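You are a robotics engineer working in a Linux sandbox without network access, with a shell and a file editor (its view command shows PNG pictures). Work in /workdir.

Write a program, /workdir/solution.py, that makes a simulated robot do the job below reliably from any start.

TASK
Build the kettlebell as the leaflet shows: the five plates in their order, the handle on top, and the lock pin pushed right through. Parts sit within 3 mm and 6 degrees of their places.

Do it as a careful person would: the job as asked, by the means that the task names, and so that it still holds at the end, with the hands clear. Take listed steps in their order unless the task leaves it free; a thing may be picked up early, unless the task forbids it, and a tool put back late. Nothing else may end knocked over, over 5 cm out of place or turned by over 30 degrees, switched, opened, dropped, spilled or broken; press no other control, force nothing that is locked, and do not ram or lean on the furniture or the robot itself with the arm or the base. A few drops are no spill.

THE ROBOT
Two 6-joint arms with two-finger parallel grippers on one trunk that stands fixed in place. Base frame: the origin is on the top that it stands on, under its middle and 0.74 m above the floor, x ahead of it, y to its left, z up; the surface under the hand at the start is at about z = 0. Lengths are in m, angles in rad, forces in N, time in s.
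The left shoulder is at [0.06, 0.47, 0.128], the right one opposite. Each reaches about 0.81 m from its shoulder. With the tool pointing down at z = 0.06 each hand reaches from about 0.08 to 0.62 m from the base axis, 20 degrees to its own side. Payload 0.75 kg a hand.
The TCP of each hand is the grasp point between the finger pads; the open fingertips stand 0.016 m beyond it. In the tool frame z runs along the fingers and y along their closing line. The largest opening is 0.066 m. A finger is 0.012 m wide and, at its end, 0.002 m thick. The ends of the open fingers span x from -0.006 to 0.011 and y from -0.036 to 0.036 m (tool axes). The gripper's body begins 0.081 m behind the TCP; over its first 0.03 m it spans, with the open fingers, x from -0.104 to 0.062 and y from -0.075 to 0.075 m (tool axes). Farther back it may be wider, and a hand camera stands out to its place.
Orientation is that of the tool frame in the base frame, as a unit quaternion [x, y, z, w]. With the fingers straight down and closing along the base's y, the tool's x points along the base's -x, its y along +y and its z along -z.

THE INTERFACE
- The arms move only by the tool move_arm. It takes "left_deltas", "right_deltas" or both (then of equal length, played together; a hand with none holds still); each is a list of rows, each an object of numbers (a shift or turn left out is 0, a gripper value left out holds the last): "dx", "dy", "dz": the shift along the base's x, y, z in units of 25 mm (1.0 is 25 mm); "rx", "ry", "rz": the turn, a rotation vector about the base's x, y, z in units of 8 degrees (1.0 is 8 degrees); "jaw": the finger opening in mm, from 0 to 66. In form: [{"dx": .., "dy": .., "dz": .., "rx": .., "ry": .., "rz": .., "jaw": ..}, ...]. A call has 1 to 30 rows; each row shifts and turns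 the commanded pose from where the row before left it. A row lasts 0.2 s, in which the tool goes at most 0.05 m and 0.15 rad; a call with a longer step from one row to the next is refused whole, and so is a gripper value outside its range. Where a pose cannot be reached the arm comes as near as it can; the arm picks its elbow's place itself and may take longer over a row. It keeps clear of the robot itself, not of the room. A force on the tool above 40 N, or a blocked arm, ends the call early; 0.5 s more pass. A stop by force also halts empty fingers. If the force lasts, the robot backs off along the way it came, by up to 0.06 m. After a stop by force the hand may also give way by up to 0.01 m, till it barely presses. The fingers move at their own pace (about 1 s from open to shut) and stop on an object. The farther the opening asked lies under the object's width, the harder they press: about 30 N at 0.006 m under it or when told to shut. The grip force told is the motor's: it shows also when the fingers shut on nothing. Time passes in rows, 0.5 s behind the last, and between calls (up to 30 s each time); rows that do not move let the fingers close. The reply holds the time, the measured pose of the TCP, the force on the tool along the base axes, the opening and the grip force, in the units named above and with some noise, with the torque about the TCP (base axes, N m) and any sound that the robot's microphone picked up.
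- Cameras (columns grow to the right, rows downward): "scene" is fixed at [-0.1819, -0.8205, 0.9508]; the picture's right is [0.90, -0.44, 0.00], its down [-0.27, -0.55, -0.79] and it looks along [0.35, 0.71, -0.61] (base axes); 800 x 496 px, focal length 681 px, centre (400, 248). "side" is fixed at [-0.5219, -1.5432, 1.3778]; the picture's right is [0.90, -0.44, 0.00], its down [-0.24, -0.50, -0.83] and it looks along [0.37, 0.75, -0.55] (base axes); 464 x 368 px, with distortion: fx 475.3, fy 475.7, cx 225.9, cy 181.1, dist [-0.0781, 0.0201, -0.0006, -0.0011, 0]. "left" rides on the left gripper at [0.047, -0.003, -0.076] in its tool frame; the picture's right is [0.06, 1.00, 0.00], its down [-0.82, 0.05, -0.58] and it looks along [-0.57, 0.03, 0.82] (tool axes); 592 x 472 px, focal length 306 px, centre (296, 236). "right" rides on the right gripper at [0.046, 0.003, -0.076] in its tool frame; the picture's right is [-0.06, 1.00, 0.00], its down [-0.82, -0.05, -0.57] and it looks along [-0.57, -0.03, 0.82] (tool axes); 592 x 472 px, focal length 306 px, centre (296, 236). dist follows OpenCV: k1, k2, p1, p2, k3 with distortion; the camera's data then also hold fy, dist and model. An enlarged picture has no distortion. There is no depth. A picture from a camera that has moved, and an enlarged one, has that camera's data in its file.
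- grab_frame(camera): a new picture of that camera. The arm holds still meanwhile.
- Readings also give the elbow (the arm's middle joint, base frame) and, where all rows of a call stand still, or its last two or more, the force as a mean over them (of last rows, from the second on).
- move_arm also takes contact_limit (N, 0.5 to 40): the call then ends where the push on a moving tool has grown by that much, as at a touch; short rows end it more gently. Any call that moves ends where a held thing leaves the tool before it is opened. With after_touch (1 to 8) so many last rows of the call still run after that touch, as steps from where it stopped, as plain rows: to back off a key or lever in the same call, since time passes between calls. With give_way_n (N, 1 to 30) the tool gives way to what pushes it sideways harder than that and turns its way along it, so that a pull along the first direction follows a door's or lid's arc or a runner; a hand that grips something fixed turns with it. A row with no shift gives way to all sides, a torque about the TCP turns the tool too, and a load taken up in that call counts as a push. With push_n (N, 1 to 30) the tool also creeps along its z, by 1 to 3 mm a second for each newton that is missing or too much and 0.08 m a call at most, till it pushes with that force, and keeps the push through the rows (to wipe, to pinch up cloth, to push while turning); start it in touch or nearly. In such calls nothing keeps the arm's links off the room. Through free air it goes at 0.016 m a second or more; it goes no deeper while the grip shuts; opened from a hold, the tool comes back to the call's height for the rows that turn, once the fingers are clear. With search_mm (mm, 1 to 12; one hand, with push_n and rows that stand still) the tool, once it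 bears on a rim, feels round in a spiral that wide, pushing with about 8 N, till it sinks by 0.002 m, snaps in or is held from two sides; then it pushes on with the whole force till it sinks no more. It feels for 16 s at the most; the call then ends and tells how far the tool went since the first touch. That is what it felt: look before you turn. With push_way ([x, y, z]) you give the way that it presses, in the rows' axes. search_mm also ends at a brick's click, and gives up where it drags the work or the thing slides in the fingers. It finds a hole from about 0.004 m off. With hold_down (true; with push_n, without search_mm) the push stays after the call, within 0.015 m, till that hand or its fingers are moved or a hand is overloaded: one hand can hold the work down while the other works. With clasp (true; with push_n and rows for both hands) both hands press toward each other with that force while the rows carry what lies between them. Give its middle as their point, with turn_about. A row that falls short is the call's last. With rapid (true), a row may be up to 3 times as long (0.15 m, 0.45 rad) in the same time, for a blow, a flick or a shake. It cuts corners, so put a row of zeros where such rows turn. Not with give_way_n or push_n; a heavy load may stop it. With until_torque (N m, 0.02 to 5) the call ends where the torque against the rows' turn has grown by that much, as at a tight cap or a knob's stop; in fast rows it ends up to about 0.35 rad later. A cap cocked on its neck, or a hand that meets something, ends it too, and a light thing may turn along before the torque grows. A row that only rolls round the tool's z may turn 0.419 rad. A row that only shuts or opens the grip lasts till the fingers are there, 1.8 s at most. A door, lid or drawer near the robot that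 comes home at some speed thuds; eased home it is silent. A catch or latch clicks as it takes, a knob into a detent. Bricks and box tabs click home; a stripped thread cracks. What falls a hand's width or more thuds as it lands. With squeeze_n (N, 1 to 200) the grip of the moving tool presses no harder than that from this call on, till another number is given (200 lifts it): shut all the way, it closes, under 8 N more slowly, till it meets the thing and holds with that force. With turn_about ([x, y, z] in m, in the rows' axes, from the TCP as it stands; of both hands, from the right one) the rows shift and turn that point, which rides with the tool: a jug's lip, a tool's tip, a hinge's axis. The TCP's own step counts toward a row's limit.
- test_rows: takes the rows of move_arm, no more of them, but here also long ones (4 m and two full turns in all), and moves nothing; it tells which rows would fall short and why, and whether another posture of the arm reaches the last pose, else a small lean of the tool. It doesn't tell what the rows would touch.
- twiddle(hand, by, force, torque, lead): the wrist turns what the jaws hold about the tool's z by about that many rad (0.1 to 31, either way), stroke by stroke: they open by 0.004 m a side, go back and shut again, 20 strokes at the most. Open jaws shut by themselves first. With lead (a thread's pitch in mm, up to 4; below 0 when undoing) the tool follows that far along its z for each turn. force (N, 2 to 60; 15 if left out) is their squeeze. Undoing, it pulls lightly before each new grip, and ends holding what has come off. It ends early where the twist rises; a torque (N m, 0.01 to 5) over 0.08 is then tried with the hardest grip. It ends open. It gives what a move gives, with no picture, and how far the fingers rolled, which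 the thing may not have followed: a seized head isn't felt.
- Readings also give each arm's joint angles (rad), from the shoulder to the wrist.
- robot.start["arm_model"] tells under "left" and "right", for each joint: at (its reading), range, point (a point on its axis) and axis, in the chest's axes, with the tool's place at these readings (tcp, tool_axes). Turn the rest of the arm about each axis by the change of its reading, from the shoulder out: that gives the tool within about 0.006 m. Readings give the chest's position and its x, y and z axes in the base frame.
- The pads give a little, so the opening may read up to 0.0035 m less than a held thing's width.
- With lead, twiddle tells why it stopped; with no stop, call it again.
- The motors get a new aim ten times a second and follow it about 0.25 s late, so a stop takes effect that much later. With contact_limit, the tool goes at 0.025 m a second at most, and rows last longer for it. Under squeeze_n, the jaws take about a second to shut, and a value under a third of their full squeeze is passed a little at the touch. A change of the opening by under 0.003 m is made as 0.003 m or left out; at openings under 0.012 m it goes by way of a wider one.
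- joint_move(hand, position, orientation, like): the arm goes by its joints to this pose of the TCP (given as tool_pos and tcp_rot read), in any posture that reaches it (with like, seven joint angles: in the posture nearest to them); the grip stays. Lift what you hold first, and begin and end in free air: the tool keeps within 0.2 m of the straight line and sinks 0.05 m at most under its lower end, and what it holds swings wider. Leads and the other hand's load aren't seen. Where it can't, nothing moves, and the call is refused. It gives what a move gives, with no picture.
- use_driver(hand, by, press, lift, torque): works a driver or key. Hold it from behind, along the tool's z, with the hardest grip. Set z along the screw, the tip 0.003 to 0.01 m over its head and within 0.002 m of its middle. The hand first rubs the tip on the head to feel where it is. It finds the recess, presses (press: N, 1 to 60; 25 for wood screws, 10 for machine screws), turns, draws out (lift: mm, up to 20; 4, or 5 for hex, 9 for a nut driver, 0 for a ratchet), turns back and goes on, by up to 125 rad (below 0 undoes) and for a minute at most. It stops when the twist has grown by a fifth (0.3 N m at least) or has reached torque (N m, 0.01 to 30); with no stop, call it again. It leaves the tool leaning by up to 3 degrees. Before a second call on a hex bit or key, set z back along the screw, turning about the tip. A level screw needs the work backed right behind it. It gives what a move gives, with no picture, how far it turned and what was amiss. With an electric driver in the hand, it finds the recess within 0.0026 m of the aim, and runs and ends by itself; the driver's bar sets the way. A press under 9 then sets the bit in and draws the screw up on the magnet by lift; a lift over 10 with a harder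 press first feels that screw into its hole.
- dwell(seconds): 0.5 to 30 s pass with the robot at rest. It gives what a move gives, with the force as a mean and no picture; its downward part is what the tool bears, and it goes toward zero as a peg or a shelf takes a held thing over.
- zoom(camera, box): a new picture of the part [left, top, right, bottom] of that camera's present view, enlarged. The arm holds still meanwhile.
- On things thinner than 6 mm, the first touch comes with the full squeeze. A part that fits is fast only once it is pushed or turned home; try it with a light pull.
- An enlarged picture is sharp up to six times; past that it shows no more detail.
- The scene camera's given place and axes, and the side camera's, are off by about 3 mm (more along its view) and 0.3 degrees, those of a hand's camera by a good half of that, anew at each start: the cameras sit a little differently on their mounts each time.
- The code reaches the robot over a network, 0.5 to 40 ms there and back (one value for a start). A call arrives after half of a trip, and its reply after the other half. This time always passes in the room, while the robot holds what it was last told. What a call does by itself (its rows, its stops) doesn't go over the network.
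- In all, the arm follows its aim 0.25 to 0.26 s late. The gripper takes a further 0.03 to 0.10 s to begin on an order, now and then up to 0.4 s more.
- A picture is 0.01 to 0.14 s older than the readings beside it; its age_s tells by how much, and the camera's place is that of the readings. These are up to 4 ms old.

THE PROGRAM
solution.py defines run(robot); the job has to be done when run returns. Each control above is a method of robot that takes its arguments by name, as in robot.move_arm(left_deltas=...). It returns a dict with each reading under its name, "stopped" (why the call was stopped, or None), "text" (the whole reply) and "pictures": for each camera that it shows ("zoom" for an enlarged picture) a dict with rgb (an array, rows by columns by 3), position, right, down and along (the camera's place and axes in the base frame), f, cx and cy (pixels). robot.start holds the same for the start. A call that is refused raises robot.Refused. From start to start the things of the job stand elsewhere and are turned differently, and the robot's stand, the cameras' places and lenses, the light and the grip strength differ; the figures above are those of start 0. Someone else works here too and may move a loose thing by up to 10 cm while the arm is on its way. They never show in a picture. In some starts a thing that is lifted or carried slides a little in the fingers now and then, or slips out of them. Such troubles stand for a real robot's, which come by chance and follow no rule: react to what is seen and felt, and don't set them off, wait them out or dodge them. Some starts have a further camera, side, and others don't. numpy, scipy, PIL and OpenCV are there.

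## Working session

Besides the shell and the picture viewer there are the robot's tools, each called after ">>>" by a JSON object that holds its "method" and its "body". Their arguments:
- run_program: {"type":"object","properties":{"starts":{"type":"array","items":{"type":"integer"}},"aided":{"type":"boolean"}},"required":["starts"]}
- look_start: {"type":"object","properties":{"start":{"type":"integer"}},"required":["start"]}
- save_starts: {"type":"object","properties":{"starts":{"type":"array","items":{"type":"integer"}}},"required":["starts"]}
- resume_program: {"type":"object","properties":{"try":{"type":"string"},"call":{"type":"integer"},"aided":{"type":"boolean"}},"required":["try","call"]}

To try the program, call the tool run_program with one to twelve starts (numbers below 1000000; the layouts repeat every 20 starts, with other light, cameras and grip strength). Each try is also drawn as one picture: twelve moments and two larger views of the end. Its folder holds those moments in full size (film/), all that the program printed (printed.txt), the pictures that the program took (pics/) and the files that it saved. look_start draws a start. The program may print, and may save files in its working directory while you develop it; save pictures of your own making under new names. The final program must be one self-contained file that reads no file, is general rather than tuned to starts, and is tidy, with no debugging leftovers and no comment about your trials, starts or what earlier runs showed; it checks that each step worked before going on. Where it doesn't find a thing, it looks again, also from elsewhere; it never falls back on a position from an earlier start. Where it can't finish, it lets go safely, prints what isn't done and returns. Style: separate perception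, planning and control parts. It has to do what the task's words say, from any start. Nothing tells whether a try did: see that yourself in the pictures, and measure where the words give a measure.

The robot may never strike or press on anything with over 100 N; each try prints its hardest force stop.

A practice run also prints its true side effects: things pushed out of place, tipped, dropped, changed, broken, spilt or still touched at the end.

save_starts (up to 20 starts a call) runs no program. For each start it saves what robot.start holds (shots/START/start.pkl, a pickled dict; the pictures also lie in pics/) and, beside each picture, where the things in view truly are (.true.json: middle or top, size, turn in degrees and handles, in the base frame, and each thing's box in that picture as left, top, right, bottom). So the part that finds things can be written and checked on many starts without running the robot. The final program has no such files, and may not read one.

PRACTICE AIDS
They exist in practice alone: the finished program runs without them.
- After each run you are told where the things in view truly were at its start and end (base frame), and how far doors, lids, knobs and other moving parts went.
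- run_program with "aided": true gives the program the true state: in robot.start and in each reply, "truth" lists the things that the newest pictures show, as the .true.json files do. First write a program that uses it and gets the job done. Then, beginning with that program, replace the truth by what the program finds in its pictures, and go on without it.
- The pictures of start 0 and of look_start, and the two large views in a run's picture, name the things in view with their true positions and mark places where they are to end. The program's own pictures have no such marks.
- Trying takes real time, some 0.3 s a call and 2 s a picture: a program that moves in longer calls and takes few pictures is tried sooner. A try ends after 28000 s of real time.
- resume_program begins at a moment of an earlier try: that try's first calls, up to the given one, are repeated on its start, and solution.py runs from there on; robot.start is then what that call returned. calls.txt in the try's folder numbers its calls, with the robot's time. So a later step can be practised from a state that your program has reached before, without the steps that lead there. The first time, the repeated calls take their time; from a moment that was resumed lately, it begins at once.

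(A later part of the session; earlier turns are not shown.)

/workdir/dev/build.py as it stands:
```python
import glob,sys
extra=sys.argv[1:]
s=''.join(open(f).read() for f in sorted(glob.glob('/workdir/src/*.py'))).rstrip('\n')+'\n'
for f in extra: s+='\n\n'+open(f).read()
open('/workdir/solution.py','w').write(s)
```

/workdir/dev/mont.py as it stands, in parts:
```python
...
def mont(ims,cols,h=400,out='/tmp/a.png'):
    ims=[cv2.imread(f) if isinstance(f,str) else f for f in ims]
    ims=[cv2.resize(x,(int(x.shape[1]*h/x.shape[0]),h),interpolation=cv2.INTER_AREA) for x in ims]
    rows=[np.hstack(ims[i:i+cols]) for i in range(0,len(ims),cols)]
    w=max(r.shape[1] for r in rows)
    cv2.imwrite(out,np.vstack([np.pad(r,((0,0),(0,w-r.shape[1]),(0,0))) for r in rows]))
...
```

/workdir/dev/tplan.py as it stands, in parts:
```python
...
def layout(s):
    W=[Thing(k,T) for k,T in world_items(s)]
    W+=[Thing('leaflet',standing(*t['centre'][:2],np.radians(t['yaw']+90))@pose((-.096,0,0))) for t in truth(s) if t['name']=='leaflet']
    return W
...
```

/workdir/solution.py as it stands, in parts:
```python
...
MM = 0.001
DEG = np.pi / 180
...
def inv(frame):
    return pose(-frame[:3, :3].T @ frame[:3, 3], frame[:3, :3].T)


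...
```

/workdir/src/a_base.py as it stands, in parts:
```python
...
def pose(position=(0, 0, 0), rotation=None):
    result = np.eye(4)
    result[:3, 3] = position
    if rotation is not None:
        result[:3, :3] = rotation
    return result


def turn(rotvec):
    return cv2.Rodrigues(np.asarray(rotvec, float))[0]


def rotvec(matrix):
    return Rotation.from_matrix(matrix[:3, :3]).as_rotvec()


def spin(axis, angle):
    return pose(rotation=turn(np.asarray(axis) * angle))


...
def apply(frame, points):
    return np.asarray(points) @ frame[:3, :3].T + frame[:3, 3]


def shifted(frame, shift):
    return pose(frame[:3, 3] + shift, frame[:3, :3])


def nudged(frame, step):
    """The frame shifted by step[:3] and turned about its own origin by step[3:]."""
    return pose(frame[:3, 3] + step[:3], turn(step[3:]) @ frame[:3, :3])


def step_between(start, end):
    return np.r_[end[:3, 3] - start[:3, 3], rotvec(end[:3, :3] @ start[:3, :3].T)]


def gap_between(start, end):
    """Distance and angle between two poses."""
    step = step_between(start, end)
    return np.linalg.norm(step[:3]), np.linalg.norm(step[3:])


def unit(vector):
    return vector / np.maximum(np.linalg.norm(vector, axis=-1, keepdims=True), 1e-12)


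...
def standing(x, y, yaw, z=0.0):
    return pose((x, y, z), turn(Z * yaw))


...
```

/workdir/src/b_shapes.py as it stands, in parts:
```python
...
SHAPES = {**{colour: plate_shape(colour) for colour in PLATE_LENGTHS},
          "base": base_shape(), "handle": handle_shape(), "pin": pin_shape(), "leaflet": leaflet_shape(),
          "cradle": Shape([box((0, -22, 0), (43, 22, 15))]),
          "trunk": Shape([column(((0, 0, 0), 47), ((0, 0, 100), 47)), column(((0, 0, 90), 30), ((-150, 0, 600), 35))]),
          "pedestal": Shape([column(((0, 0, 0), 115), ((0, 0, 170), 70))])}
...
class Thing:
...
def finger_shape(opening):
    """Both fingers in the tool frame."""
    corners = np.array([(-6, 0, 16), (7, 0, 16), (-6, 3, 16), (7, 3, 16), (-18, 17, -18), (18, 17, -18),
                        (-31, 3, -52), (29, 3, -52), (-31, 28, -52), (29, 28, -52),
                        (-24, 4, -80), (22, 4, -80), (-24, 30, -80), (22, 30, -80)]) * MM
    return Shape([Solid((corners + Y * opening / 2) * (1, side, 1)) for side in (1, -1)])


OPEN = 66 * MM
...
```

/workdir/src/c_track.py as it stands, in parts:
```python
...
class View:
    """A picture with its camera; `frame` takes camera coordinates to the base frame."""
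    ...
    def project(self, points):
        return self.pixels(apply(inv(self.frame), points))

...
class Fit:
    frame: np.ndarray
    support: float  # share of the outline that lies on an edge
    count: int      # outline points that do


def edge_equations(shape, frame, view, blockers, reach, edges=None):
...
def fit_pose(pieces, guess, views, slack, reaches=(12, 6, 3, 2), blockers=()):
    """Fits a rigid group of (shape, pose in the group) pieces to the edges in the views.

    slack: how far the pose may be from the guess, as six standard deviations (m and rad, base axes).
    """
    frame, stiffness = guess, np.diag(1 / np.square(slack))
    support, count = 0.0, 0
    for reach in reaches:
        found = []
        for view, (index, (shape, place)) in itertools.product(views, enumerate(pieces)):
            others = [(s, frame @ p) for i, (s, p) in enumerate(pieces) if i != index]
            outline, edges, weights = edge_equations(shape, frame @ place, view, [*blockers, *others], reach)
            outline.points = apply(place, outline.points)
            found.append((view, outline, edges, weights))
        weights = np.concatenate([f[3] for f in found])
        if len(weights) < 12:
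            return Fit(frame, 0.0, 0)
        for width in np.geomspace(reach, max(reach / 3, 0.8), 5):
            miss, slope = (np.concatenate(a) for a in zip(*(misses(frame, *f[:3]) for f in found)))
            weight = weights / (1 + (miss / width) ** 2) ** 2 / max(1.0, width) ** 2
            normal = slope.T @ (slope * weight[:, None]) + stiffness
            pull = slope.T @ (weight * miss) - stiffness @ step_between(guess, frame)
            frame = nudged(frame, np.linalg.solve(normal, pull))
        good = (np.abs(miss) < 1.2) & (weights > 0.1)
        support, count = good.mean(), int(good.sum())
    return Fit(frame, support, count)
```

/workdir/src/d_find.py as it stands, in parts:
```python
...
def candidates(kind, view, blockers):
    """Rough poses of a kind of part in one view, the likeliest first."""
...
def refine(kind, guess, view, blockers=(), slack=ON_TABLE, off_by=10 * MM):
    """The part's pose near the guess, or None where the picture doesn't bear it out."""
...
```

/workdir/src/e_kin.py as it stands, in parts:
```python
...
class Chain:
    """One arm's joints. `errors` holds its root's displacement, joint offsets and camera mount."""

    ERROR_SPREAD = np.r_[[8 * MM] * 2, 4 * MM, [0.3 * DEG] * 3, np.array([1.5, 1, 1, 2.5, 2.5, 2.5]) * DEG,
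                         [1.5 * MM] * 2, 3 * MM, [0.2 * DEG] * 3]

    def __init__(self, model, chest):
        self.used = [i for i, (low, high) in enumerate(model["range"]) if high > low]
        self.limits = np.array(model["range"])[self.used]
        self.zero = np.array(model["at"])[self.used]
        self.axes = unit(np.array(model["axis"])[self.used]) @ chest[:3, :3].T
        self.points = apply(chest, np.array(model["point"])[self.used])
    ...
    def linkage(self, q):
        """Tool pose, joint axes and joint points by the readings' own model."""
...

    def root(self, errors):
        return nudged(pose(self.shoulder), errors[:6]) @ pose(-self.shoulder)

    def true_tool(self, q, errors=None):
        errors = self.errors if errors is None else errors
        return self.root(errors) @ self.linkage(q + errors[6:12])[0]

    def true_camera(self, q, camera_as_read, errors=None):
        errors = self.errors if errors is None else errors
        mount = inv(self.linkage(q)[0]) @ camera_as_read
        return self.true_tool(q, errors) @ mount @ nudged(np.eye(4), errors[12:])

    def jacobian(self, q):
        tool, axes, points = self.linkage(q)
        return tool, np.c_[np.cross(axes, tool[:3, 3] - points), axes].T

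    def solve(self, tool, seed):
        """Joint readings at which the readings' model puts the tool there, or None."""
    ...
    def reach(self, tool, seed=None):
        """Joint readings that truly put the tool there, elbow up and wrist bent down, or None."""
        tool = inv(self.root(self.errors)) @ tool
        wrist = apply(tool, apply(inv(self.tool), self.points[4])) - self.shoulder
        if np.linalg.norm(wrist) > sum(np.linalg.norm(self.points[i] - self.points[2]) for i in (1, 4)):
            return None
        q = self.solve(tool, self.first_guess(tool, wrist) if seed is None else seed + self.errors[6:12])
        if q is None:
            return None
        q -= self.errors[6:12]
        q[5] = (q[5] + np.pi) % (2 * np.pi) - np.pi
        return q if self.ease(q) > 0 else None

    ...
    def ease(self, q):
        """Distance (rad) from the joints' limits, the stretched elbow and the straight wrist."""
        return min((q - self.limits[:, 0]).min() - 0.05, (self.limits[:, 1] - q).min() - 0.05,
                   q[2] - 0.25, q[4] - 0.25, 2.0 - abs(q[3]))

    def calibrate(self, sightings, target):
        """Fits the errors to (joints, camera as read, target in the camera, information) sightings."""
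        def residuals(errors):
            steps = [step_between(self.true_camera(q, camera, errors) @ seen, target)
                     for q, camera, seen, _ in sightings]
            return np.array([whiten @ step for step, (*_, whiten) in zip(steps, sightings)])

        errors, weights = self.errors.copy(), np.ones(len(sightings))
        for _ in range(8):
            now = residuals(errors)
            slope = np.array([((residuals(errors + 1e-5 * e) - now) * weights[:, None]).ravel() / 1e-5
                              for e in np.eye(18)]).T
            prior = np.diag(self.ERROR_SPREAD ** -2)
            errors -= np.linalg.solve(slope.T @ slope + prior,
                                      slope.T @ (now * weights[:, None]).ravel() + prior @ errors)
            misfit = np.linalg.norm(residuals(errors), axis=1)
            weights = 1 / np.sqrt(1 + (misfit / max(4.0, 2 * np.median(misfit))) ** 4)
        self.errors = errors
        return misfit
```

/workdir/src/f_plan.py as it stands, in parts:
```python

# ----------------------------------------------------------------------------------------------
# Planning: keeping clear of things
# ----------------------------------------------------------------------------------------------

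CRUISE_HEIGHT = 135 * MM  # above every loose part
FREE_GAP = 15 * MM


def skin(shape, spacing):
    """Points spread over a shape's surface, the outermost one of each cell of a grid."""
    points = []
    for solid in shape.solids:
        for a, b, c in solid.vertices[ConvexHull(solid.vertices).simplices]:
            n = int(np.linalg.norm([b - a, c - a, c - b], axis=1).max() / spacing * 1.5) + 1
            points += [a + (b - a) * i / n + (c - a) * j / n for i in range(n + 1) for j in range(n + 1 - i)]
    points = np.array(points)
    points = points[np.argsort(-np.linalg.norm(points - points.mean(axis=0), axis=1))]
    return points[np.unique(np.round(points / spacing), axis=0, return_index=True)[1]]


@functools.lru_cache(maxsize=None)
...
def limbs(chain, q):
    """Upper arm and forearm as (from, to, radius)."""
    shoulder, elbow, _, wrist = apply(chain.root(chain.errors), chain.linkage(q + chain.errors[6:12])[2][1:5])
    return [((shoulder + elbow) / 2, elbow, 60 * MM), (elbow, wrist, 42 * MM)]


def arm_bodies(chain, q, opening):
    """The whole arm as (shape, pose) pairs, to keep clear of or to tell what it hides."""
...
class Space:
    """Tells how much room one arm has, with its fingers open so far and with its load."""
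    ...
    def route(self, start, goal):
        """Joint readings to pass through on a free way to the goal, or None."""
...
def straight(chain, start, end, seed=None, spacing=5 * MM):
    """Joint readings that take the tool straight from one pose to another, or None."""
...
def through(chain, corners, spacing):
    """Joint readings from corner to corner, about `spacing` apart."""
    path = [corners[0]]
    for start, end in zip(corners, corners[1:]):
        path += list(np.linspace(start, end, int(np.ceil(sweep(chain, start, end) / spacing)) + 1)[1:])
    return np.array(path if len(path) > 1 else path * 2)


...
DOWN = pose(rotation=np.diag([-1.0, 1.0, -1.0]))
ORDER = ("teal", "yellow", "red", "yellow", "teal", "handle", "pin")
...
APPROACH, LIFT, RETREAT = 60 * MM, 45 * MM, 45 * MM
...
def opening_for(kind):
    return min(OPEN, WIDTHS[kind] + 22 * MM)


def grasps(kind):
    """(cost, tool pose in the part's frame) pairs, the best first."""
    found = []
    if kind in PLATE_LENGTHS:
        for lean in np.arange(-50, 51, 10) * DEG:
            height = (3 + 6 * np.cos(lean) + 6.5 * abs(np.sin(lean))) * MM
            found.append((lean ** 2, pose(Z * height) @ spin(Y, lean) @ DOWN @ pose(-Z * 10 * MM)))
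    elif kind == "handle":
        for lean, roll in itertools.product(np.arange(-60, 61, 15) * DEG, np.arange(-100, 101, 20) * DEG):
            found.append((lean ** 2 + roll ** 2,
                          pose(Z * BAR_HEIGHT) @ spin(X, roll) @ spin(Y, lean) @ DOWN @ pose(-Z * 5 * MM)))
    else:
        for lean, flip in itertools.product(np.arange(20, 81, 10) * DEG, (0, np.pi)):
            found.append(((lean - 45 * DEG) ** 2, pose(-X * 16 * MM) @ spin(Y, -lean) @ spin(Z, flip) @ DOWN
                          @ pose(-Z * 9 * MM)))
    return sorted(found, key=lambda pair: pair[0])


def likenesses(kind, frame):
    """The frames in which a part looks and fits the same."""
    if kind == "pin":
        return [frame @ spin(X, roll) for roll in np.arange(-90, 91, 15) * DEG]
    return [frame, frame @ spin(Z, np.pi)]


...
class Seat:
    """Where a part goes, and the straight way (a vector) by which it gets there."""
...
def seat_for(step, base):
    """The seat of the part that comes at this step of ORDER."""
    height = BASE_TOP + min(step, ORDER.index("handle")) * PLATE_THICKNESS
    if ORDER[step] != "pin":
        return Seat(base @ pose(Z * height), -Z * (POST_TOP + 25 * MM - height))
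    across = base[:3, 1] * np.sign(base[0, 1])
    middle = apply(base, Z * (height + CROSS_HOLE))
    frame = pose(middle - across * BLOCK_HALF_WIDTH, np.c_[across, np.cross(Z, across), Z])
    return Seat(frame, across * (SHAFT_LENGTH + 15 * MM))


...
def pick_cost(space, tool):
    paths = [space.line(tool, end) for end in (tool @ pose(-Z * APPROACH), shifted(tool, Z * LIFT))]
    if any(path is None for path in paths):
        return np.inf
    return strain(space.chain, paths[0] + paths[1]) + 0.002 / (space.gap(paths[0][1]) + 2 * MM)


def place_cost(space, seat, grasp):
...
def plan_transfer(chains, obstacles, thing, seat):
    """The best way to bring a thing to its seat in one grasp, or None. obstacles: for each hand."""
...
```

```bash
cd /workdir; export OMP_NUM_THREADS=1; cat > /tmp/t.py <<'E'
__name__='x'
exec(open('/workdir/dev/tplan.py').read())
s=7
st=pickle.load(open(f'shots/{s}/start.pkl','rb')); W=layout(s)
chains={h:Chain(st['arm_model'][h],pose(st['chest position'])) for h in('left','right')}
base=[t for t in W if t.kind=='base'][0]; pin=[t for t in W if t.kind=='pin'][0]
fix=[Thing('trunk',np.eye(4))]+[Thing('pedestal',pose((.06,y,0))) for y in(.47,-.47)]+[Thing('cradle',pose(t.place*(1,1,0))) for t in W if t.kind=='pin']
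built=[base]+[Thing(k,seat_for(i,base.frame).frame) for i,k in enumerate(ORDER[:-1])]
ob=[o.body for o in fix+built]
sp=Space(chains['right'],ob+[pin.body],44*MM); sp2=Space(chains['right'],ob,44*MM); sp3=Space(chains['left'],ob,44*MM)
for c,g in grasps('pin'):
    print(round(c,2),np.degrees(rotvec(g)),'pick',np.array([pick_cost(sp,f@g) for f in likenesses('pin',pin.frame)]))
    print('   place',np.array([place_cost(sp2,Seat(f,seat_for(6,base.frame).way),g) for f in likenesses('pin',seat_for(6,base.frame).frame)]))
ims=[]
for s in (0,7,3,12):
    st=pickle.load(open(f'shots/{s}/start.pkl','rb')); v=View(st['pictures']['scene'])
    im=v.rgb[:,:,::-1].astype(np.uint8).copy()
    bodies=[o.body for o in fix[:3]]
    for h in('left','right'):
        ch=Chain(st['arm_model'][h],pose(st['chest position'])); bodies+=arm_bodies(ch,ch.zero,OPEN)
    for sh,T in bodies:
        for so in sh.solids: cv2.polylines(im,[cv2.convexHull(v.project(apply(T,so.vertices)).astype(np.int32))],True,(0,255,0),1)
    ims.append(im)
mont(ims,2,496)
E
python3 /tmp/t.py
```

```text
0.01 [  0. 140.   0.] pick [ inf  inf  inf  inf  inf  inf 0.27  inf  inf  inf  inf  inf  inf]
   place [inf inf inf inf inf inf inf inf inf inf inf inf inf]
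0.01 [-169.14    0.    -61.56] pick [inf inf inf inf inf inf inf inf inf inf inf inf inf]
   place [inf inf inf inf inf inf inf inf inf inf inf inf inf]
0.01 [  0. 130.   0.] pick [inf inf inf inf inf inf inf inf inf inf inf inf inf]
   place [inf inf inf inf inf inf inf inf inf inf inf inf inf]
0.01 [-163.14    0.    -76.07] pick [inf inf inf inf inf inf inf inf inf inf inf inf inf]
   place [inf inf inf inf inf inf inf inf inf inf inf inf inf]
0.07 [  0. 120.   0.] pick [inf inf inf inf inf inf inf inf inf inf inf inf inf]
   place [inf inf inf inf inf inf inf inf inf inf inf inf inf]
0.07 [-155.88    0.    -90.  ] pick [inf inf inf inf inf inf inf inf inf inf inf inf inf]
   place [inf inf inf inf inf inf inf inf inf inf inf inf inf]
0.07 [  0. 150.   0.] pick [ inf  inf  inf  inf  inf  inf 0.24  inf  inf  inf  inf  inf  inf]
   place [inf inf inf inf inf inf inf inf inf inf inf inf inf]
0.07 [-173.87    0.    -46.59] pick [ inf  inf  inf  inf  inf  inf 0.24  inf  inf  inf  inf  inf  inf]
   place [inf inf inf inf inf inf inf inf inf inf inf inf inf]
0.19 [  0. 110.   0.] pick [inf inf inf inf inf inf inf inf inf inf inf inf inf]
   place [inf inf inf inf inf inf inf inf inf inf inf inf inf]
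0.19 [-147.45    0.   -103.24] pick [inf inf inf inf inf inf inf inf inf inf inf inf inf]
   place [inf inf inf inf inf inf inf inf inf inf inf inf inf]
0.19 [  0. 160.   0.] pick [ inf  inf  inf  inf  inf  inf 0.23  inf  inf  inf  inf  inf  inf]
   place [inf inf inf inf inf inf inf inf inf inf inf inf inf]
0.19 [-177.27    0.    -31.26] pick [ inf  inf  inf  inf  inf  inf 0.22  inf  inf  inf  inf  inf  inf]
   place [inf inf inf inf inf inf inf inf inf inf inf inf inf]
0.37 [  0. 100.   0.] pick [inf inf inf inf inf inf inf inf inf inf inf inf inf]
   place [inf inf inf inf inf inf inf inf inf inf inf inf inf]
0.37 [-137.89    0.   -115.7 ] pick [inf inf inf inf inf inf inf inf inf inf inf inf inf]
   place [inf inf inf inf inf inf inf inf inf inf inf inf inf]
```

View /tmp/a.png

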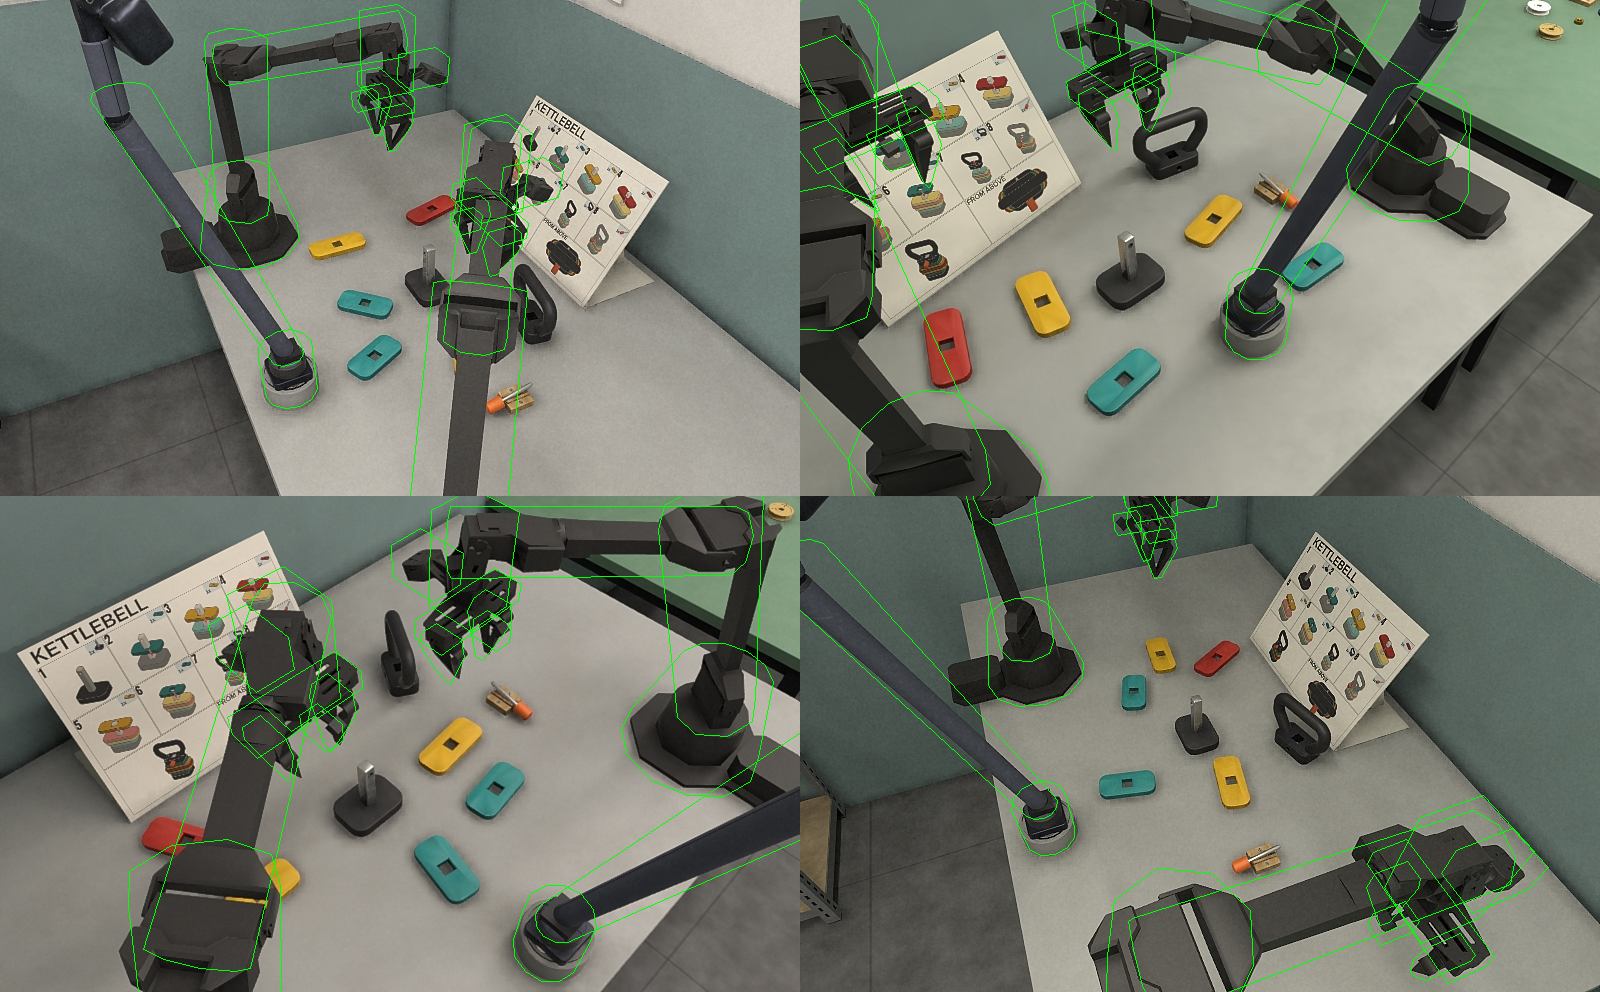

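```bash
cd /workdir; export OMP_NUM_THREADS=1; cat > /tmp/t.py <<'E'
__name__='x'
exec(open('/workdir/dev/tplan.py').read())
np.set_printoptions(precision=0,linewidth=200)
s=7
st=pickle.load(open(f'shots/{s}/start.pkl','rb')); W=layout(s)
chains={h:Chain(st['arm_model'][h],pose(st['chest position'])) for h in('left','right')}
base=[t for t in W if t.kind=='base'][0]; pin=[t for t in W if t.kind=='pin'][0]
built=[base]+[Thing(k,seat_for(i,base.frame).frame) for i,k in enumerate(ORDER[:-1])]
seat=seat_for(6,base.frame)
for h in ('right','left'):
  ch=chains[h]
  sm=Space(ch,[Thing('trunk',np.eye(4)).body],36*MM); ss=Space(ch,[o.body for o in built],36*MM)
  for lean in (0,10,15,20,30,40):
   for flip in (0,np.pi):
    g=pose(-X * 17 * MM) @ spin(Y, -lean*DEG) @ spin(Z, flip) @ DOWN@ pose(-Z * 9 * MM)
    a=[];b=[]
    for f in likenesses('pin',seat.frame):
        q1=ch.reach(shifted(f@g,-X*.072)); q2=ch.reach(f@g)
        a.append(np.nan if q1 is None else sm.gap(q1)*1000); b.append(np.nan if q2 is None else ss.gap(q2)*1000)
    print(h[0],lean,int(flip),'mast',np.array(a),'stack',np.array(b))
for i in range(20):
    st=pickle.load(open(f'shots/{i}/start.pkl','rb')); print(st['chest position'],end='')
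E
python3 /tmp/t.py
```

```text
r 0 0 mast [nan nan nan nan nan nan 30. 21.  9. -0. nan nan nan] stack [ nan  nan  nan  nan  nan  nan  -1.  -9. -11. -12.  nan  nan  nan]
r 0 3 mast [ nan  nan  nan  nan  nan  nan  13. -26. -36. -35.  nan  nan  nan] stack [ nan  nan  nan  nan  nan  nan  -8. -10. -10. -10.  nan  nan  nan]
r 10 0 mast [ nan  nan  nan  nan  nan  nan  29.  14.  -2. -16.  nan  nan  nan] stack [nan nan nan nan nan nan  6.  0. -2. -2. nan nan nan]
r 10 3 mast [ nan  nan  nan  nan  nan  nan  13. -21. -35. -35.  nan  nan  nan] stack [ nan  nan  nan  nan  nan  nan -14. -14. -13. -11.  nan  nan  nan]
r 15 0 mast [ nan  nan  nan  nan  nan  nan  16.   3.  -5. -19.  nan  nan  nan] stack [nan nan nan nan nan nan  7.  2. -0.  0. nan nan nan]
r 15 3 mast [ nan  nan  nan  nan  nan  nan  12. -19. -33. -35.  nan  nan  nan] stack [ nan  nan  nan  nan  nan  nan -13. -13. -12.  -9.  nan  nan  nan]
r 20 0 mast [ nan  nan  nan  nan  nan  nan   1. -17. -17. -18. -29.  nan  nan] stack [nan nan nan nan nan nan  8.  8.  4.  5. nan nan nan]
r 20 3 mast [ nan  nan  nan  nan  nan  nan   1. -24. -33. -31. -30.  nan  nan] stack [nan nan nan nan nan nan -4. -5. -5. -5. nan nan nan]
r 30 0 mast [ nan  nan  nan  nan  nan  nan -28. -41. -47. -37. -35.  nan  nan] stack [nan nan nan nan nan nan  7.  7.  7.  7.  7. nan nan]
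r 30 3 mast [ nan  nan  nan  nan  nan  nan -29. -40. -47. -33. -35.  nan  nan] stack [nan nan nan nan nan nan  6.  6.  6.  6.  6. nan nan]
r 40 0 mast [ nan  nan  nan  nan  nan  nan -57. -66. -61. -35. -45. -48.  nan] stack [nan nan nan nan nan nan  7.  7.  7.  7.  7. nan nan]
r 40 3 mast [ nan  nan  nan  nan  nan  nan -57. -66. -61. -35. -45. -48.  nan] stack [nan nan nan nan nan nan  6.  6.  6.  6.  6. nan nan]
l 0 0 mast [nan nan nan nan 30. 30. 30. 21.  9. -0. nan nan nan] stack [ nan  nan  nan -12. -12.  -9.  -1.  -9. -11.  nan  nan  nan  nan]
l 0 3 mast [ nan  nan  nan  nan  30.  30.  13. -26. -36. -35.  nan  nan  nan] stack [ nan  nan  nan -10. -10. -10.  -8. -10. -10.  nan  nan  nan  nan]
l 10 0 mast [ nan  nan  nan  30.  30.  30.  29.  14.  -2. -16.  nan  nan  nan] stack [nan nan nan nan -3.  0.  6.  0. -2. -2. nan nan nan]
l 10 3 mast [ nan  nan  nan  30.  30.  30.  13. -21. -35. -35.  nan  nan  nan] stack [ nan  nan  nan  nan -13. -16. -14. -14. -13. -11.  nan  nan  nan]
l 15 0 mast [ nan  nan  nan  30.  30.  30.  21.   3.  -5. -19.  nan  nan  nan] stack [nan nan nan nan  0.  2.  7.  2. -0.  0. nan nan nan]
l 15 3 mast [ nan  nan  nan  30.  30.  30.  12. -19. -33. -35.  nan  nan  nan] stack [ nan  nan  nan  nan -12. -13. -13. -13. -12.  -9.  nan  nan  nan]
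l 20 0 mast [ nan  nan  nan  30.  30.  23.  10. -17. -17. -18.  nan  nan  nan] stack [nan nan nan  6.  4.  8.  8.  8.  4.  5. nan nan nan]
l 20 3 mast [ nan  nan  nan  30.  30.  23.   6. -24. -33. -31.  nan  nan  nan] stack [nan nan nan -3. -5. -5. -4. -5. -5. -5. nan nan nan]
l 30 0 mast [ nan  nan  30.  nan  27.   7.  -7. -41. -47. -45.  nan  nan  nan] stack [nan nan nan nan  7.  7.  7.  7.  7.  7. nan nan nan]
l 30 3 mast [ nan  nan  30.  30.  27.   7.  -7. -40. -47. -45.  nan  nan  nan] stack [nan nan nan  6.  6.  6.  6.  6.  6.  6. nan nan nan]
l 40 0 mast [ 17.  30.  30.  nan  13.  -8. -24. -37. -61. -64.  nan  nan  nan] stack [nan nan  7. nan  7.  7.  7.  7.  7.  7.  7. nan nan]
l 40 3 mast [ 17.  30.  30.  30.  13.  -8. -24. -38. -61. -64.  nan  nan  nan] stack [nan nan  6.  6.  6.  6.  6.  6.  6.  6.  6. nan nan]
[-0.0, -0.0001, 0.1281][0.0001, 0.0, 0.128][-0.0, -0.0001, 0.128][-0.0001, 0.0002, 0.1282][0.0001, 0.0, 0.1281][0.0002, -0.0001, 0.128][-0.0, 0.0, 0.128][-0.0001, -0.0, 0.1281][-0.0, -0.0001, 0.1282][0.0001, -0.0, 0.1278][-0.0002, -0.0, 0.1281][-0.0003, 0.0, 0.1279][-0.0001, 0.0, 0.1279][0.0, -0.0, 0.128][-0.0, 0.0001, 0.128][0.0, -0.0001, 0.1279][0.0001, 0.0002, 0.1282][-0.0001, -0.0, 0.1281][-0.0001, 0.0002, 0.1281][-0.0, 0.0002, 0.1282]
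```

```bash
cd /workdir; python3 - <<'E'
import re
s=open('src/e_kin.py').read()
i=s.index('    def calibrate(self')
s=s[:i]+'''    def error_slopes(self, q, camera, place):
        """How a thing at that place, as this camera locates it, steps with each of the errors."""
        _, axes, points = self.linkage(q + self.errors[6:12])
        root, lens = self.root(self.errors), camera[:3, :3].T
        return np.hstack([slides(np.eye(3)), swings(np.eye(3), self.shoulder, place),
                          swings(axes @ root[:3, :3].T, apply(root, points), place),
                          slides(lens), swings(lens, camera[:3, 3], place)])


def slides(axes):
    return np.c_[axes, np.zeros_like(axes)].T


def swings(axes, points, place):
    return np.c_[np.cross(axes, place - points), axes].T


@dataclass
class Sighting:
    """The kettlebell's base as one hand's camera saw it."""
    chain: Chain
    q: np.ndarray
    camera_as_read: np.ndarray
    seen: np.ndarray    # the base in the camera's frame
    whiten: np.ndarray  # takes a step of the base's pose to standard deviations


def calibrate(chains, sightings, base):
    """Fits the chains' errors and the base's place on the table. Gives that place and each sighting's misfit."""
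    prior = np.diag(np.r_[np.tile(Chain.ERROR_SPREAD ** -2, len(chains)), 1, 1, 1])
    on_table, weights = np.eye(6)[:, [0, 1, 5]], np.ones(len(sightings))
    for _ in range(8):
        slopes, misses = np.zeros((len(sightings), 6, len(prior))), []
        for slope, sighting in zip(slopes, sightings):
            chain, first = sighting.chain, 18 * chains.index(sighting.chain)
            camera = chain.true_camera(sighting.q, sighting.camera_as_read)
            misses.append(sighting.whiten @ step_between(camera @ sighting.seen, base))
            slope[:, first:first + 18] = sighting.whiten @ chain.error_slopes(sighting.q, camera, base[:3, 3])
            slope[:, -3:] = -sighting.whiten @ on_table
        slope = (slopes * weights[:, None, None]).reshape(-1, len(prior))
        present = np.r_[np.concatenate([chain.errors for chain in chains]), 0, 0, 0]
        change = np.linalg.solve(slope.T @ slope + prior,
                                 slope.T @ (np.array(misses) * weights[:, None]).ravel() - prior @ present)
        for index, chain in enumerate(chains):
            chain.errors = chain.errors + change[18 * index:18 * index + 18]
        base = nudged(base, on_table @ change[-3:])
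        misfits = np.linalg.norm(np.array(misses) - slopes @ change, axis=1)
        weights = 1 / np.sqrt(1 + (misfits / max(4.0, 2 * np.median(misfits))) ** 4)
    return base, misfits
'''
s=s.replace('''ERROR_SPREAD = np.r_[[8 * MM] * 2, 4 * MM, [0.3 * DEG] * 3,''','''ERROR_SPREAD = np.r_[[3 * MM] * 3, [0.3 * DEG] * 3,''')
s=s.replace('''    def root(self, errors):
        return nudged(pose(self.shoulder), errors[:6]) @ pose(-self.shoulder)

    def true_tool(self, q, errors=None):
        errors = self.errors if errors is None else errors
        return self.root(errors) @ self.linkage(q + errors[6:12])[0]

    def true_camera(self, q, camera_as_read, errors=None):
        errors = self.errors if errors is None else errors
        mount = inv(self.linkage(q)[0]) @ camera_as_read
        return self.true_tool(q, errors) @ mount @ nudged(np.eye(4), errors[12:])
''','''    def root(self):
        return nudged(pose(self.shoulder), self.errors[:6]) @ pose(-self.shoulder)

    def true_tool(self, q):
        return self.root() @ self.linkage(q + self.errors[6:12])[0]

    def true_camera(self, q, camera_as_read):
        mount = inv(self.linkage(q)[0]) @ camera_as_read
        return self.true_tool(q) @ mount @ nudged(np.eye(4), self.errors[12:])
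''')
s=s.replace('self.root(self.errors)','self.root()').replace("return tool, np.c_[np.cross(axes, tool[:3, 3] - points), axes].T","return tool, swings(axes, points, tool[:3, 3])")
open('src/e_kin.py','w').write(s)

s=open('src/f_plan.py').read()
s=s.replace('chain.root(chain.errors)','chain.root()')
s=s.replace("np.arange(20, 81, 10) * DEG","np.array([12, 20, 30, 40, 50, 65]) * DEG").replace("SHAFT_LENGTH + 15 * MM","SHAFT_LENGTH + 12 * MM")
s+='''

# ----------------------------------------------------------------------------------------------
# Planning: where to look from
# ----------------------------------------------------------------------------------------------

def vantages(space, mount, target, distances):
    """Joint readings from which the camera on this mount has the target in sight between the fingers."""
    chain, found = space.chain, []
    outward = np.arctan2(*(target - chain.shoulder)[1::-1])
    sight = mount[:3, :3] @ unit(np.array([0, 0.1, 1]))
    for distance, pitch, side, roll in itertools.product(distances, (0, -20, 20, 40), (0, -22, 22),
                                                         (0, -45, 45, -90, 90)):
        tool = spin(Z, outward) @ spin(X, side * DEG) @ spin(Y, -pitch * DEG) @ spin(Z, roll * DEG) @ DOWN
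        tool = shifted(tool, target - apply(tool, mount[:3, 3] + sight * distance))
        q = chain.reach(tool) if apply(tool, space.points)[:, 2].min() > CRUISE_HEIGHT + FREE_GAP else None
        if q is not None and chain.ease(q) > 0.1 and space.gap(q) >= 2 * FREE_GAP:
            found.append(q)
    return found
'''
open('src/f_plan.py','w').write(s)

s=open('src/c_track.py').read()
s=s.replace('''    count: int      # outline points that do
''','''    count: int      # outline points that do
    spread: np.ndarray = None  # covariance of a step of the pose
''').replace("return Fit(frame, support, count)","return Fit(frame, support, count, np.linalg.inv(normal))")
open('src/c_track.py','w').write(s)
E
cat > src/g_arm.py <<'E'


# ----------------------------------------------------------------------------------------------
# Control: one arm
# ----------------------------------------------------------------------------------------------

def row_for(step):
    values = np.r_[step[:3] / (25 * MM), step[3:] / (8 * DEG)]
    return dict(zip(("dx", "dy", "dz", "rx", "ry", "rz"), map(float, values)))


class Arm:
    """Moves one arm along joint readings, making up for the sag and the friction of its joints."""

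    FRICTION = np.array([3, 14, 6, 2, 2, 2]) * 1e-3  # rad by which a moving joint trails its command

    def __init__(self, robot, hand):
        self.robot, self.hand, start = robot, hand, robot.start
        chest = pose(start["chest position"], Rotation.from_matrix(np.array(start["chest axes"]).T).as_matrix())
        self.chain = Chain(start["arm_model"][hand], chest)
        self.take(start)
        self.mount = inv(self.chain.linkage(self.q)[0]) @ View(start["pictures"][hand]).frame
        self.command, self.sag, self.drag = self.q, np.zeros(6), np.zeros(6)
        self.load = None

    def take(self, reply):
        def reading(name):
            return np.array(reply[f"{self.hand}_{name}"])
        joints = reading("joint angles")[self.chain.used]
        finer = self.chain.solve(pose(reading("tool_pos"), Rotation.from_quat(reading("tcp_rot")).as_matrix()), joints)
        self.q = finer if finer is not None and np.abs(finer - joints).max() < 0.02 else joints
        self.force, self.opening = reading("contact_force"), float(reading("grip_width"))

    @property
    def tool(self):
        return self.chain.true_tool(self.q)

    @property
    def bodies(self):
        carried = [] if self.load is None else [(SHAPES[self.load.kind], self.tool @ self.load.frame)]
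        return arm_bodies(self.chain, self.q, self.opening) + carried

    def send(self, rows, **options):
        reply = self.robot.move_arm(**{f"{self.hand}_deltas": rows}, **options)
        self.take(reply)
        return reply["stopped"]

    def commands_for(self, path):
        """The joint commands that lead through a path, each within one row's step of the last."""
        commands, drag = [self.command], self.drag
        for before, after in zip([self.q, *path], path):
            drag = np.clip(drag + 10 * (after - before), -self.FRICTION, self.FRICTION)
            goal = after + self.sag + drag
            distance, angle = gap_between(*(self.chain.linkage(q)[0] for q in (commands[-1], goal)))
            commands += list(np.linspace(commands[-1], goal, 2 + int(max(distance / 0.04, angle / 0.12)))[1:])
        return commands

    def follow(self, path, touching=False, **options):
        """Goes through the joint readings, one a row. Gives why it was stopped, or None."""
        commands, before, stopped = self.commands_for(path), self.q, None
        tools = [self.chain.linkage(q)[0] for q in commands]
        rows = [row_for(step_between(start, end)) for start, end in zip(tools, tools[1:])]
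        for first in range(0, len(rows), 30):
            stopped = stopped or self.send(rows[first:first + 30], **options)
        self.command = commands[-1]
        if stopped:
            self.command = self.nearest_command(commands)
        moved = self.q - before if len(path) < 2 or stopped else path[-1] - path[-2]
        self.drag = np.where(np.abs(moved) > 2e-3, np.sign(moved) * self.FRICTION,
                             np.clip(self.command - self.q - self.sag, -self.FRICTION, self.FRICTION))
        if not stopped and not touching:
            self.sag = np.clip(self.command - self.q - self.drag, -0.06, 0.06)
        return stopped

    def nearest_command(self, commands):
        """A stop leaves the command on the rows' line, as far along as the tool got."""
        line = through(self.chain, commands, 0.5 * MM)
        here = self.chain.linkage(self.q)[0][:3, 3]
        return min(line, key=lambda q: np.linalg.norm(self.chain.linkage(q)[0][:3, 3] - here))

    def travel(self, corners):
        """Goes through free air, starting and ending gently."""
        dense = through(self.chain, [self.q, *corners], 2 * MM)
        count = 3 + len(dense) // 11
        shares = np.sin(np.linspace(0, np.pi / 2, count + 1)[1:]) ** 2
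        return self.follow(dense[np.round(shares * (len(dense) - 1)).astype(int)])

    def glide(self, tool, spacing=10 * MM, **options):
        """Takes the tool straight to a pose. Gives why it didn't get there, or None."""
        path = straight(self.chain, self.tool, tool, self.q, spacing)
        return "out of reach" if path is None else self.follow(path[1:], **options)

    def settle(self, tool, point=(0, 0, 0), within=0.7 * MM, tries=8):
        """Corrects until a point of the tool lies where it would with the tool at that pose."""
        for _ in range(tries):
            distance, angle = gap_between(self.tool @ pose(point), tool @ pose(point))
            if (distance < within and angle < within / 0.08) or self.glide(tool):
                break

    def grip(self, opening, **options):
        self.send([{"jaw": float(opening / MM)}], **options)

    def look(self, box=None):
        """A picture of this hand's camera, placed where the camera truly is."""
        if box is None:
            reply, name = self.robot.grab_frame(camera=self.hand), self.hand
        else:
            reply, name = self.robot.zoom(camera=self.hand, box=box), "zoom"
        self.take(reply)
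        view = View(reply["pictures"][name])
        view.as_read, view.frame = view.frame, self.chain.true_camera(self.q, view.frame)
        view.blockers = [(finger_shape(self.opening), self.tool)]
        return view
E
cat > dev/x1.py <<'E'
import sys,pickle,time
np.set_printoptions(precision=2,suppress=True,linewidth=170)
def six(T): return np.r_[T[:3,3]*1000,np.degrees(rotvec(T))]
def st6(s): return np.r_[s[:3]*1000,np.degrees(s[3:])]
def truth_things(tr):
    W=[]
    for t in tr:
        n=t['name']; k=n.split()[0] if 'plate' in n else n.split()[-1]
        if k=='leaflet': T=standing(*t['centre'][:2],np.radians(t['yaw']+90))@pose((-.096,0,0))
        elif k=='pin': T=pose(t['centre'],turn(-Y*13*DEG))@pose((-0.017,0,0))
        else: T=standing(*t['centre'][:2],np.radians(t['yaw']))
        W.append(Thing(k,T))
    return W
LOOSE=np.array([30*MM,30*MM,15*MM,5*DEG,5*DEG,10*DEG])
class Dev:
    def __init__(s,robot):
        s.robot=robot; s.arms={h:Arm(robot,h) for h in('left','right')}
        tr=robot.start['truth']
        if isinstance(tr,dict): tr=tr['things']
        s.W=truth_things(tr); s.base=[t for t in s.W if t.kind=='base'][0]; s.true_base=s.base.frame.copy()
        s.fix=[Thing('trunk',np.eye(4))]+[Thing('pedestal',pose((.06,y,0))) for y in(.47,-.47)]+[Thing('cradle',pose(t.place*(1,1,0))) for t in s.W if t.kind=='pin']
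        s.sight=[]
    def other(s,arm): return [a for a in s.arms.values() if a is not arm][0]
    def obst(s,arm,but=None): return [t.body for t in s.W+s.fix if t is not but]+s.other(arm).bodies
    def space(s,arm,but=None): return Space(arm.chain,s.obst(arm,but),arm.opening,arm.load)
    def go(s,arm,q):
        t=time.process_time(); way=s.space(arm).route(arm.q,q); t=time.process_time()-t
        if way is None: print('no route'); return False
        st=arm.travel(way); print('  go',arm.hand,'%.1fs'%t,st,'err',(arm.q-q)*1000); return not st
    def park(s,arm):
        q=np.array([0,-.45,1.7,0,1.7,0.]); q[0]=0.25
        return s.go(arm,q)
    def calib(s,arm,n=8):
        cands=vantages(s.space(arm),arm.mount,apply(s.base.frame,Z*.04),(.2,.26,.33)); print(arm.hand,len(cands),'vantages')
        used=[]
        for i in range(n):
            j=0 if not used else int(np.argmax([min(np.linalg.norm((q-u)*[3,3,3,1.5,1.5,.7]) for u in used) for q in cands]))
            q=cands.pop(j); used.append(q)
            if not s.go(arm,q): continue
            v=arm.look(); v.blockers+=s.other(arm).bodies
            ob=[t.body for t in s.W if t.kind=='handle']
            if i==0:
                g=min(candidates('base',v,[]),key=lambda g:np.linalg.norm(g[:3,3]-s.base.place))
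                g=min(likenesses('base',g),key=lambda g:gap_between(g,s.base.frame)[1])
            else: g=s.base.frame
            f=refine('base',g,v,ob,LOOSE,15*MM)
            if f is None: print('  no base'); continue
            cov=f.spread*0.5**2+np.diag(np.r_[[.25*MM]*3,[.08*DEG]*3]**2)
            s.sight.append(Sighting(arm.chain,arm.q,v.as_read,inv(v.frame)@f.frame,np.linalg.inv(np.linalg.cholesky(cov))))
            pre=st6(step_between(s.base.frame,f.frame))
            s.base.frame,mis=calibrate([a.chain for a in s.arms.values()],s.sight,s.base.frame)
            print('  seen',round(f.support,2),f.count,'pred err',pre,'sd',st6(np.sqrt(np.diag(cov))),'base',st6(step_between(s.true_base,s.base.frame))[[0,1,5]])
        print('misfits',mis); e=arm.chain.errors; print('errors',st6(e[:6]),np.degrees(e[6:12]),st6(e[12:]))
    def setup(s):
        L,R=s.arms['left'],s.arms['right']
        s.park(R); s.calib(L); s.park(L); s.calib(R); s.park(R)
        for a in (L,R): e=a.chain.errors; print('errors',st6(e[:6]),np.degrees(e[6:12]),st6(e[12:]))
    def inhand(s,arm):
        v=arm.look(); f=refine(arm.load.kind,arm.tool@arm.load.frame,v,[],np.r_[[5*MM]*3,[5*DEG]*3],5*MM)
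        if f is None: print('  in-hand fit failed'); return
        new=inv(arm.tool)@f.frame; print('  inhand change',st6(step_between(arm.load.frame,new)),round(f.support,2),f.count,'sd',st6(np.sqrt(np.diag(f.spread)))*.5); arm.load.frame=new
    def pick(s,step):
        kind=ORDER[step]; seat=seat_for(step,s.base.frame); chains={h:a.chain for h,a in s.arms.items()}
        c=[(plan_transfer(chains,{h:s.obst(a,t) for h,a in s.arms.items()},t,seat),t) for t in s.W if t.kind==kind and t.place[2]<.02]
        p,t=min(c,key=lambda a:a[0].cost if a[0] else 99); arm=s.arms[p.hand]; print(kind,p.hand,p.cost,six(p.grasp))
        if abs(arm.opening-opening_for(kind))>.003: arm.grip(opening_for(kind))
        s.go(arm,arm.chain.reach(p.source@p.grasp@pose(-Z*APPROACH)))
        v=arm.look(); f=refine(kind,p.source,v,[])
        print('  hover',st6(step_between(p.source,f.frame)),f.support,f.count); src=f.frame
        tool=src@p.grasp
        for d in (25,10):
            print('  ',arm.glide(tool@pose(-Z*d*MM),7*MM),st6(step_between(arm.tool,tool@pose(-Z*d*MM))),arm.force)
        print('  ',arm.glide(tool,4*MM,contact_limit=8),st6(step_between(arm.tool,tool)),arm.force)
        arm.look()
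        arm.grip(0); print('  grip',arm.opening,arm.force,st6(step_between(arm.tool,tool)))
        arm.load=Thing(kind,inv(arm.tool)@src); s.W.remove(t)
        s.inhand(arm)
        print('  lift',arm.glide(shifted(arm.tool,Z*LIFT)),arm.opening,arm.force)
        s.inhand(arm)
        return arm,p.seat
    def place(s,arm,seat,off=np.zeros(6)):
        kind=arm.load.kind; way=unit(seat.way); length=np.linalg.norm(seat.way)
        def tool_at(back): return nudged(shifted(seat.frame,-way*back),off)@inv(arm.load.frame)
        def err(): return st6(step_between(seat.frame,arm.tool@arm.load.frame))
        s.go(arm,arm.chain.reach(tool_at(length)))
        s.inhand(arm)
        gap=12*MM if kind=='pin' else 25*MM
        for b in np.linspace(length,length-gap+4*MM,4)[1:]:
            print('  ',arm.glide(tool_at(b),4*MM),err(),arm.force)
        for i in range(3): print('   settle',arm.glide(tool_at(b),4*MM),err(),arm.force)
        s.inhand(arm)
        for b in np.r_[b-12*MM,np.arange(b-30*MM,5*MM,-25*MM),-2*MM]:
            st=arm.glide(tool_at(b),4*MM,touching=True,contact_limit=25 if kind=='pin' else 12); print('   in',round(b*1000),st and st[:25],err(),arm.force)
            if st: break
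        s.inhand(arm); print('   end',err())
        ok=abs((arm.tool@arm.load.frame-seat.frame)[:3,3]@way)<8*MM
        return ok
    def release(s,arm,seat):
        kind=arm.load.kind
        arm.grip(opening_for(kind)); arm.load=None; s.W.append(Thing(kind,seat.frame))
        print('  out',arm.glide(arm.tool@pose(-Z*RETREAT)),arm.force); arm.look()
def run(robot):
    sys.stdout=open('out.txt','w',buffering=1)
    d=Dev(robot); d.setup()
    for step in range(7):
        if ORDER[step] not in [t.kind for t in d.W if t.place[2]<.02]: print('missing'); break
        arm,seat=d.pick(step)
        if not d.place(arm,seat): print('FAILED'); break
        d.release(arm,seat); d.park(arm)
E
python3 dev/build.py dev/x1.py; for i in 0 1 2 3 4 5 6 7 8 9 10 11 12 13 14 15 16 17 18 19; do python3 -c "
import json,glob
n=set()
for f in glob.glob('shots/$i/pics/*.true.json'):
    for t in json.load(open(f))['things']: n.add((t['name'],tuple(t['centre'])))
print($i,len(n),end='; ')"; done
```

```text
0 9; 1 9; 2 9; 3 9; 4 8; 5 9; 6 9; 7 9; 8 9; 9 9; 10 9; 11 9; 12 8; 13 9; 14 9; 15 9; 16 9; 17 9; 18 9; 19 9; 
```

>>> {"method": "run_program", "body": {"starts": [0,3], "aided": true}}

```text
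start 0: the program crashed; ended at 17 s after 4 calls; force stops 0; side effects: none; picture: runs/008_start0/film.png
truly, at the start (base frame, m): teal weight plate middle [0.207, 0.142, 0.007], turned -44.0 degrees; yellow weight plate middle [0.327, -0.07, 0.007], turned -118.0 degrees; red weight plate middle [0.49, 0.383, 0.007], turned -165.0 degrees; yellow weight plate middle [0.229, 0.35, 0.007], turned 178.0 degrees; teal weight plate middle [0.165, 0.0, 0.007], turned 24.0 degrees; kettlebell handle middle [0.477, -0.054, 0.06], turned -100.0 degrees; lock pin middle [0.332, -0.2, 0.021], turned -90.0 degrees; kettlebell base middle [0.346, 0.13, 0.058], turned -90.0 degrees; leaflet middle [0.694, 0.149, 0.133], turned -89.0 degrees
truly, at the end (base frame, m): teal weight plate middle [0.207, 0.142, 0.007], turned -44.0 degrees; yellow weight plate middle [0.327, -0.07, 0.007], turned -118.0 degrees; red weight plate middle [0.49, 0.383, 0.007], turned -165.0 degrees; yellow weight plate middle [0.229, 0.35, 0.007], turned 178.0 degrees; teal weight plate middle [0.165, 0.0, 0.007], turned 24.0 degrees; kettlebell handle middle [0.477, -0.054, 0.06], turned -100.0 degrees; lock pin middle [0.332, -0.2, 0.021], turned -90.0 degrees; kettlebell base middle [0.346, 0.13, 0.058], turned -90.0 degrees; leaflet middle [0.694, 0.149, 0.133], turned -89.0 degrees
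Traceback (most recent call last):
  File "solution.py", line 1235, in run
    d=Dev(robot); d.setup()
                  ~~~~~~~^^
  File "solution.py", line 1187, in setup
    s.park(R); s.calib(L); s.park(L); s.calib(R); s.park(R)
               ~~~~~~~^^^
  File "solution.py", line 1171, in calib
    v=arm.look(); v.blockers+=s.other(arm).bodies
  File "solution.py", line 1125, in look
    self.take(reply)
    ~~~~~~~~~^^^^^^^
  File "solution.py", line 1045, in take
    joints = reading("joint angles")[self.chain.used]
             ~~~~~~~^^^^^^^^^^^^^^^^
  File "solution.py", line 1044, in reading
    return np.array(reply[f"{self.hand}_{name}"])
                    ~~~~~^^^^^^^^^^^^^^^^^^^^^^^
KeyError: 'left_joint angles'

start 3: the program crashed; ended at 12 s after 4 calls; force stops 0; side effects: none; picture: runs/008_start3/film.png
truly, at the start (base frame, m): teal weight plate middle [0.183, 0.021, 0.007], turned 170.0 degrees; yellow weight plate middle [0.34, -0.155, 0.007], turned -84.0 degrees; red weight plate middle [0.492, 0.275, 0.007], turned -152.0 degrees; yellow weight plate middle [0.343, 0.248, 0.007], turned -89.0 degrees; teal weight plate middle [0.226, -0.14, 0.007], turned -83.0 degrees; kettlebell handle middle [0.523, -0.21, 0.06], turned 150.0 degrees; lock pin middle [0.332, -0.3, 0.021], turned -90.0 degrees; kettlebell base middle [0.346, 0.03, 0.058], turned -90.0 degrees; leaflet middle [0.68, 0.107, 0.133], turned -90.0 degrees
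truly, at the end (base frame, m): teal weight plate middle [0.183, 0.021, 0.007], turned 170.0 degrees; yellow weight plate middle [0.34, -0.155, 0.007], turned -84.0 degrees; red weight plate middle [0.492, 0.275, 0.007], turned -152.0 degrees; yellow weight plate middle [0.343, 0.248, 0.007], turned -89.0 degrees; teal weight plate middle [0.226, -0.14, 0.007], turned -83.0 degrees; kettlebell handle middle [0.523, -0.21, 0.06], turned 150.0 degrees; lock pin middle [0.332, -0.3, 0.021], turned -90.0 degrees; kettlebell base middle [0.346, 0.03, 0.058], turned -90.0 degrees; leaflet middle [0.68, 0.107, 0.133], turned -90.0 degrees
Traceback (most recent call last):
  File "solution.py", line 1235, in run
    d=Dev(robot); d.setup()
                  ~~~~~~~^^
  File "solution.py", line 1187, in setup
    s.park(R); s.calib(L); s.park(L); s.calib(R); s.park(R)
               ~~~~~~~^^^
  File "solution.py", line 1171, in calib
    v=arm.look(); v.blockers+=s.other(arm).bodies
  File "solution.py", line 1125, in look
    self.take(reply)
    ~~~~~~~~~^^^^^^^
  File "solution.py", line 1045, in take
    joints = reading("joint angles")[self.chain.used]
             ~~~~~~~^^^^^^^^^^^^^^^^
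  File "solution.py", line 1044, in reading
    return np.array(reply[f"{self.hand}_{name}"])
                    ~~~~~^^^^^^^^^^^^^^^^^^^^^^^
KeyError: 'left_joint angles'
```

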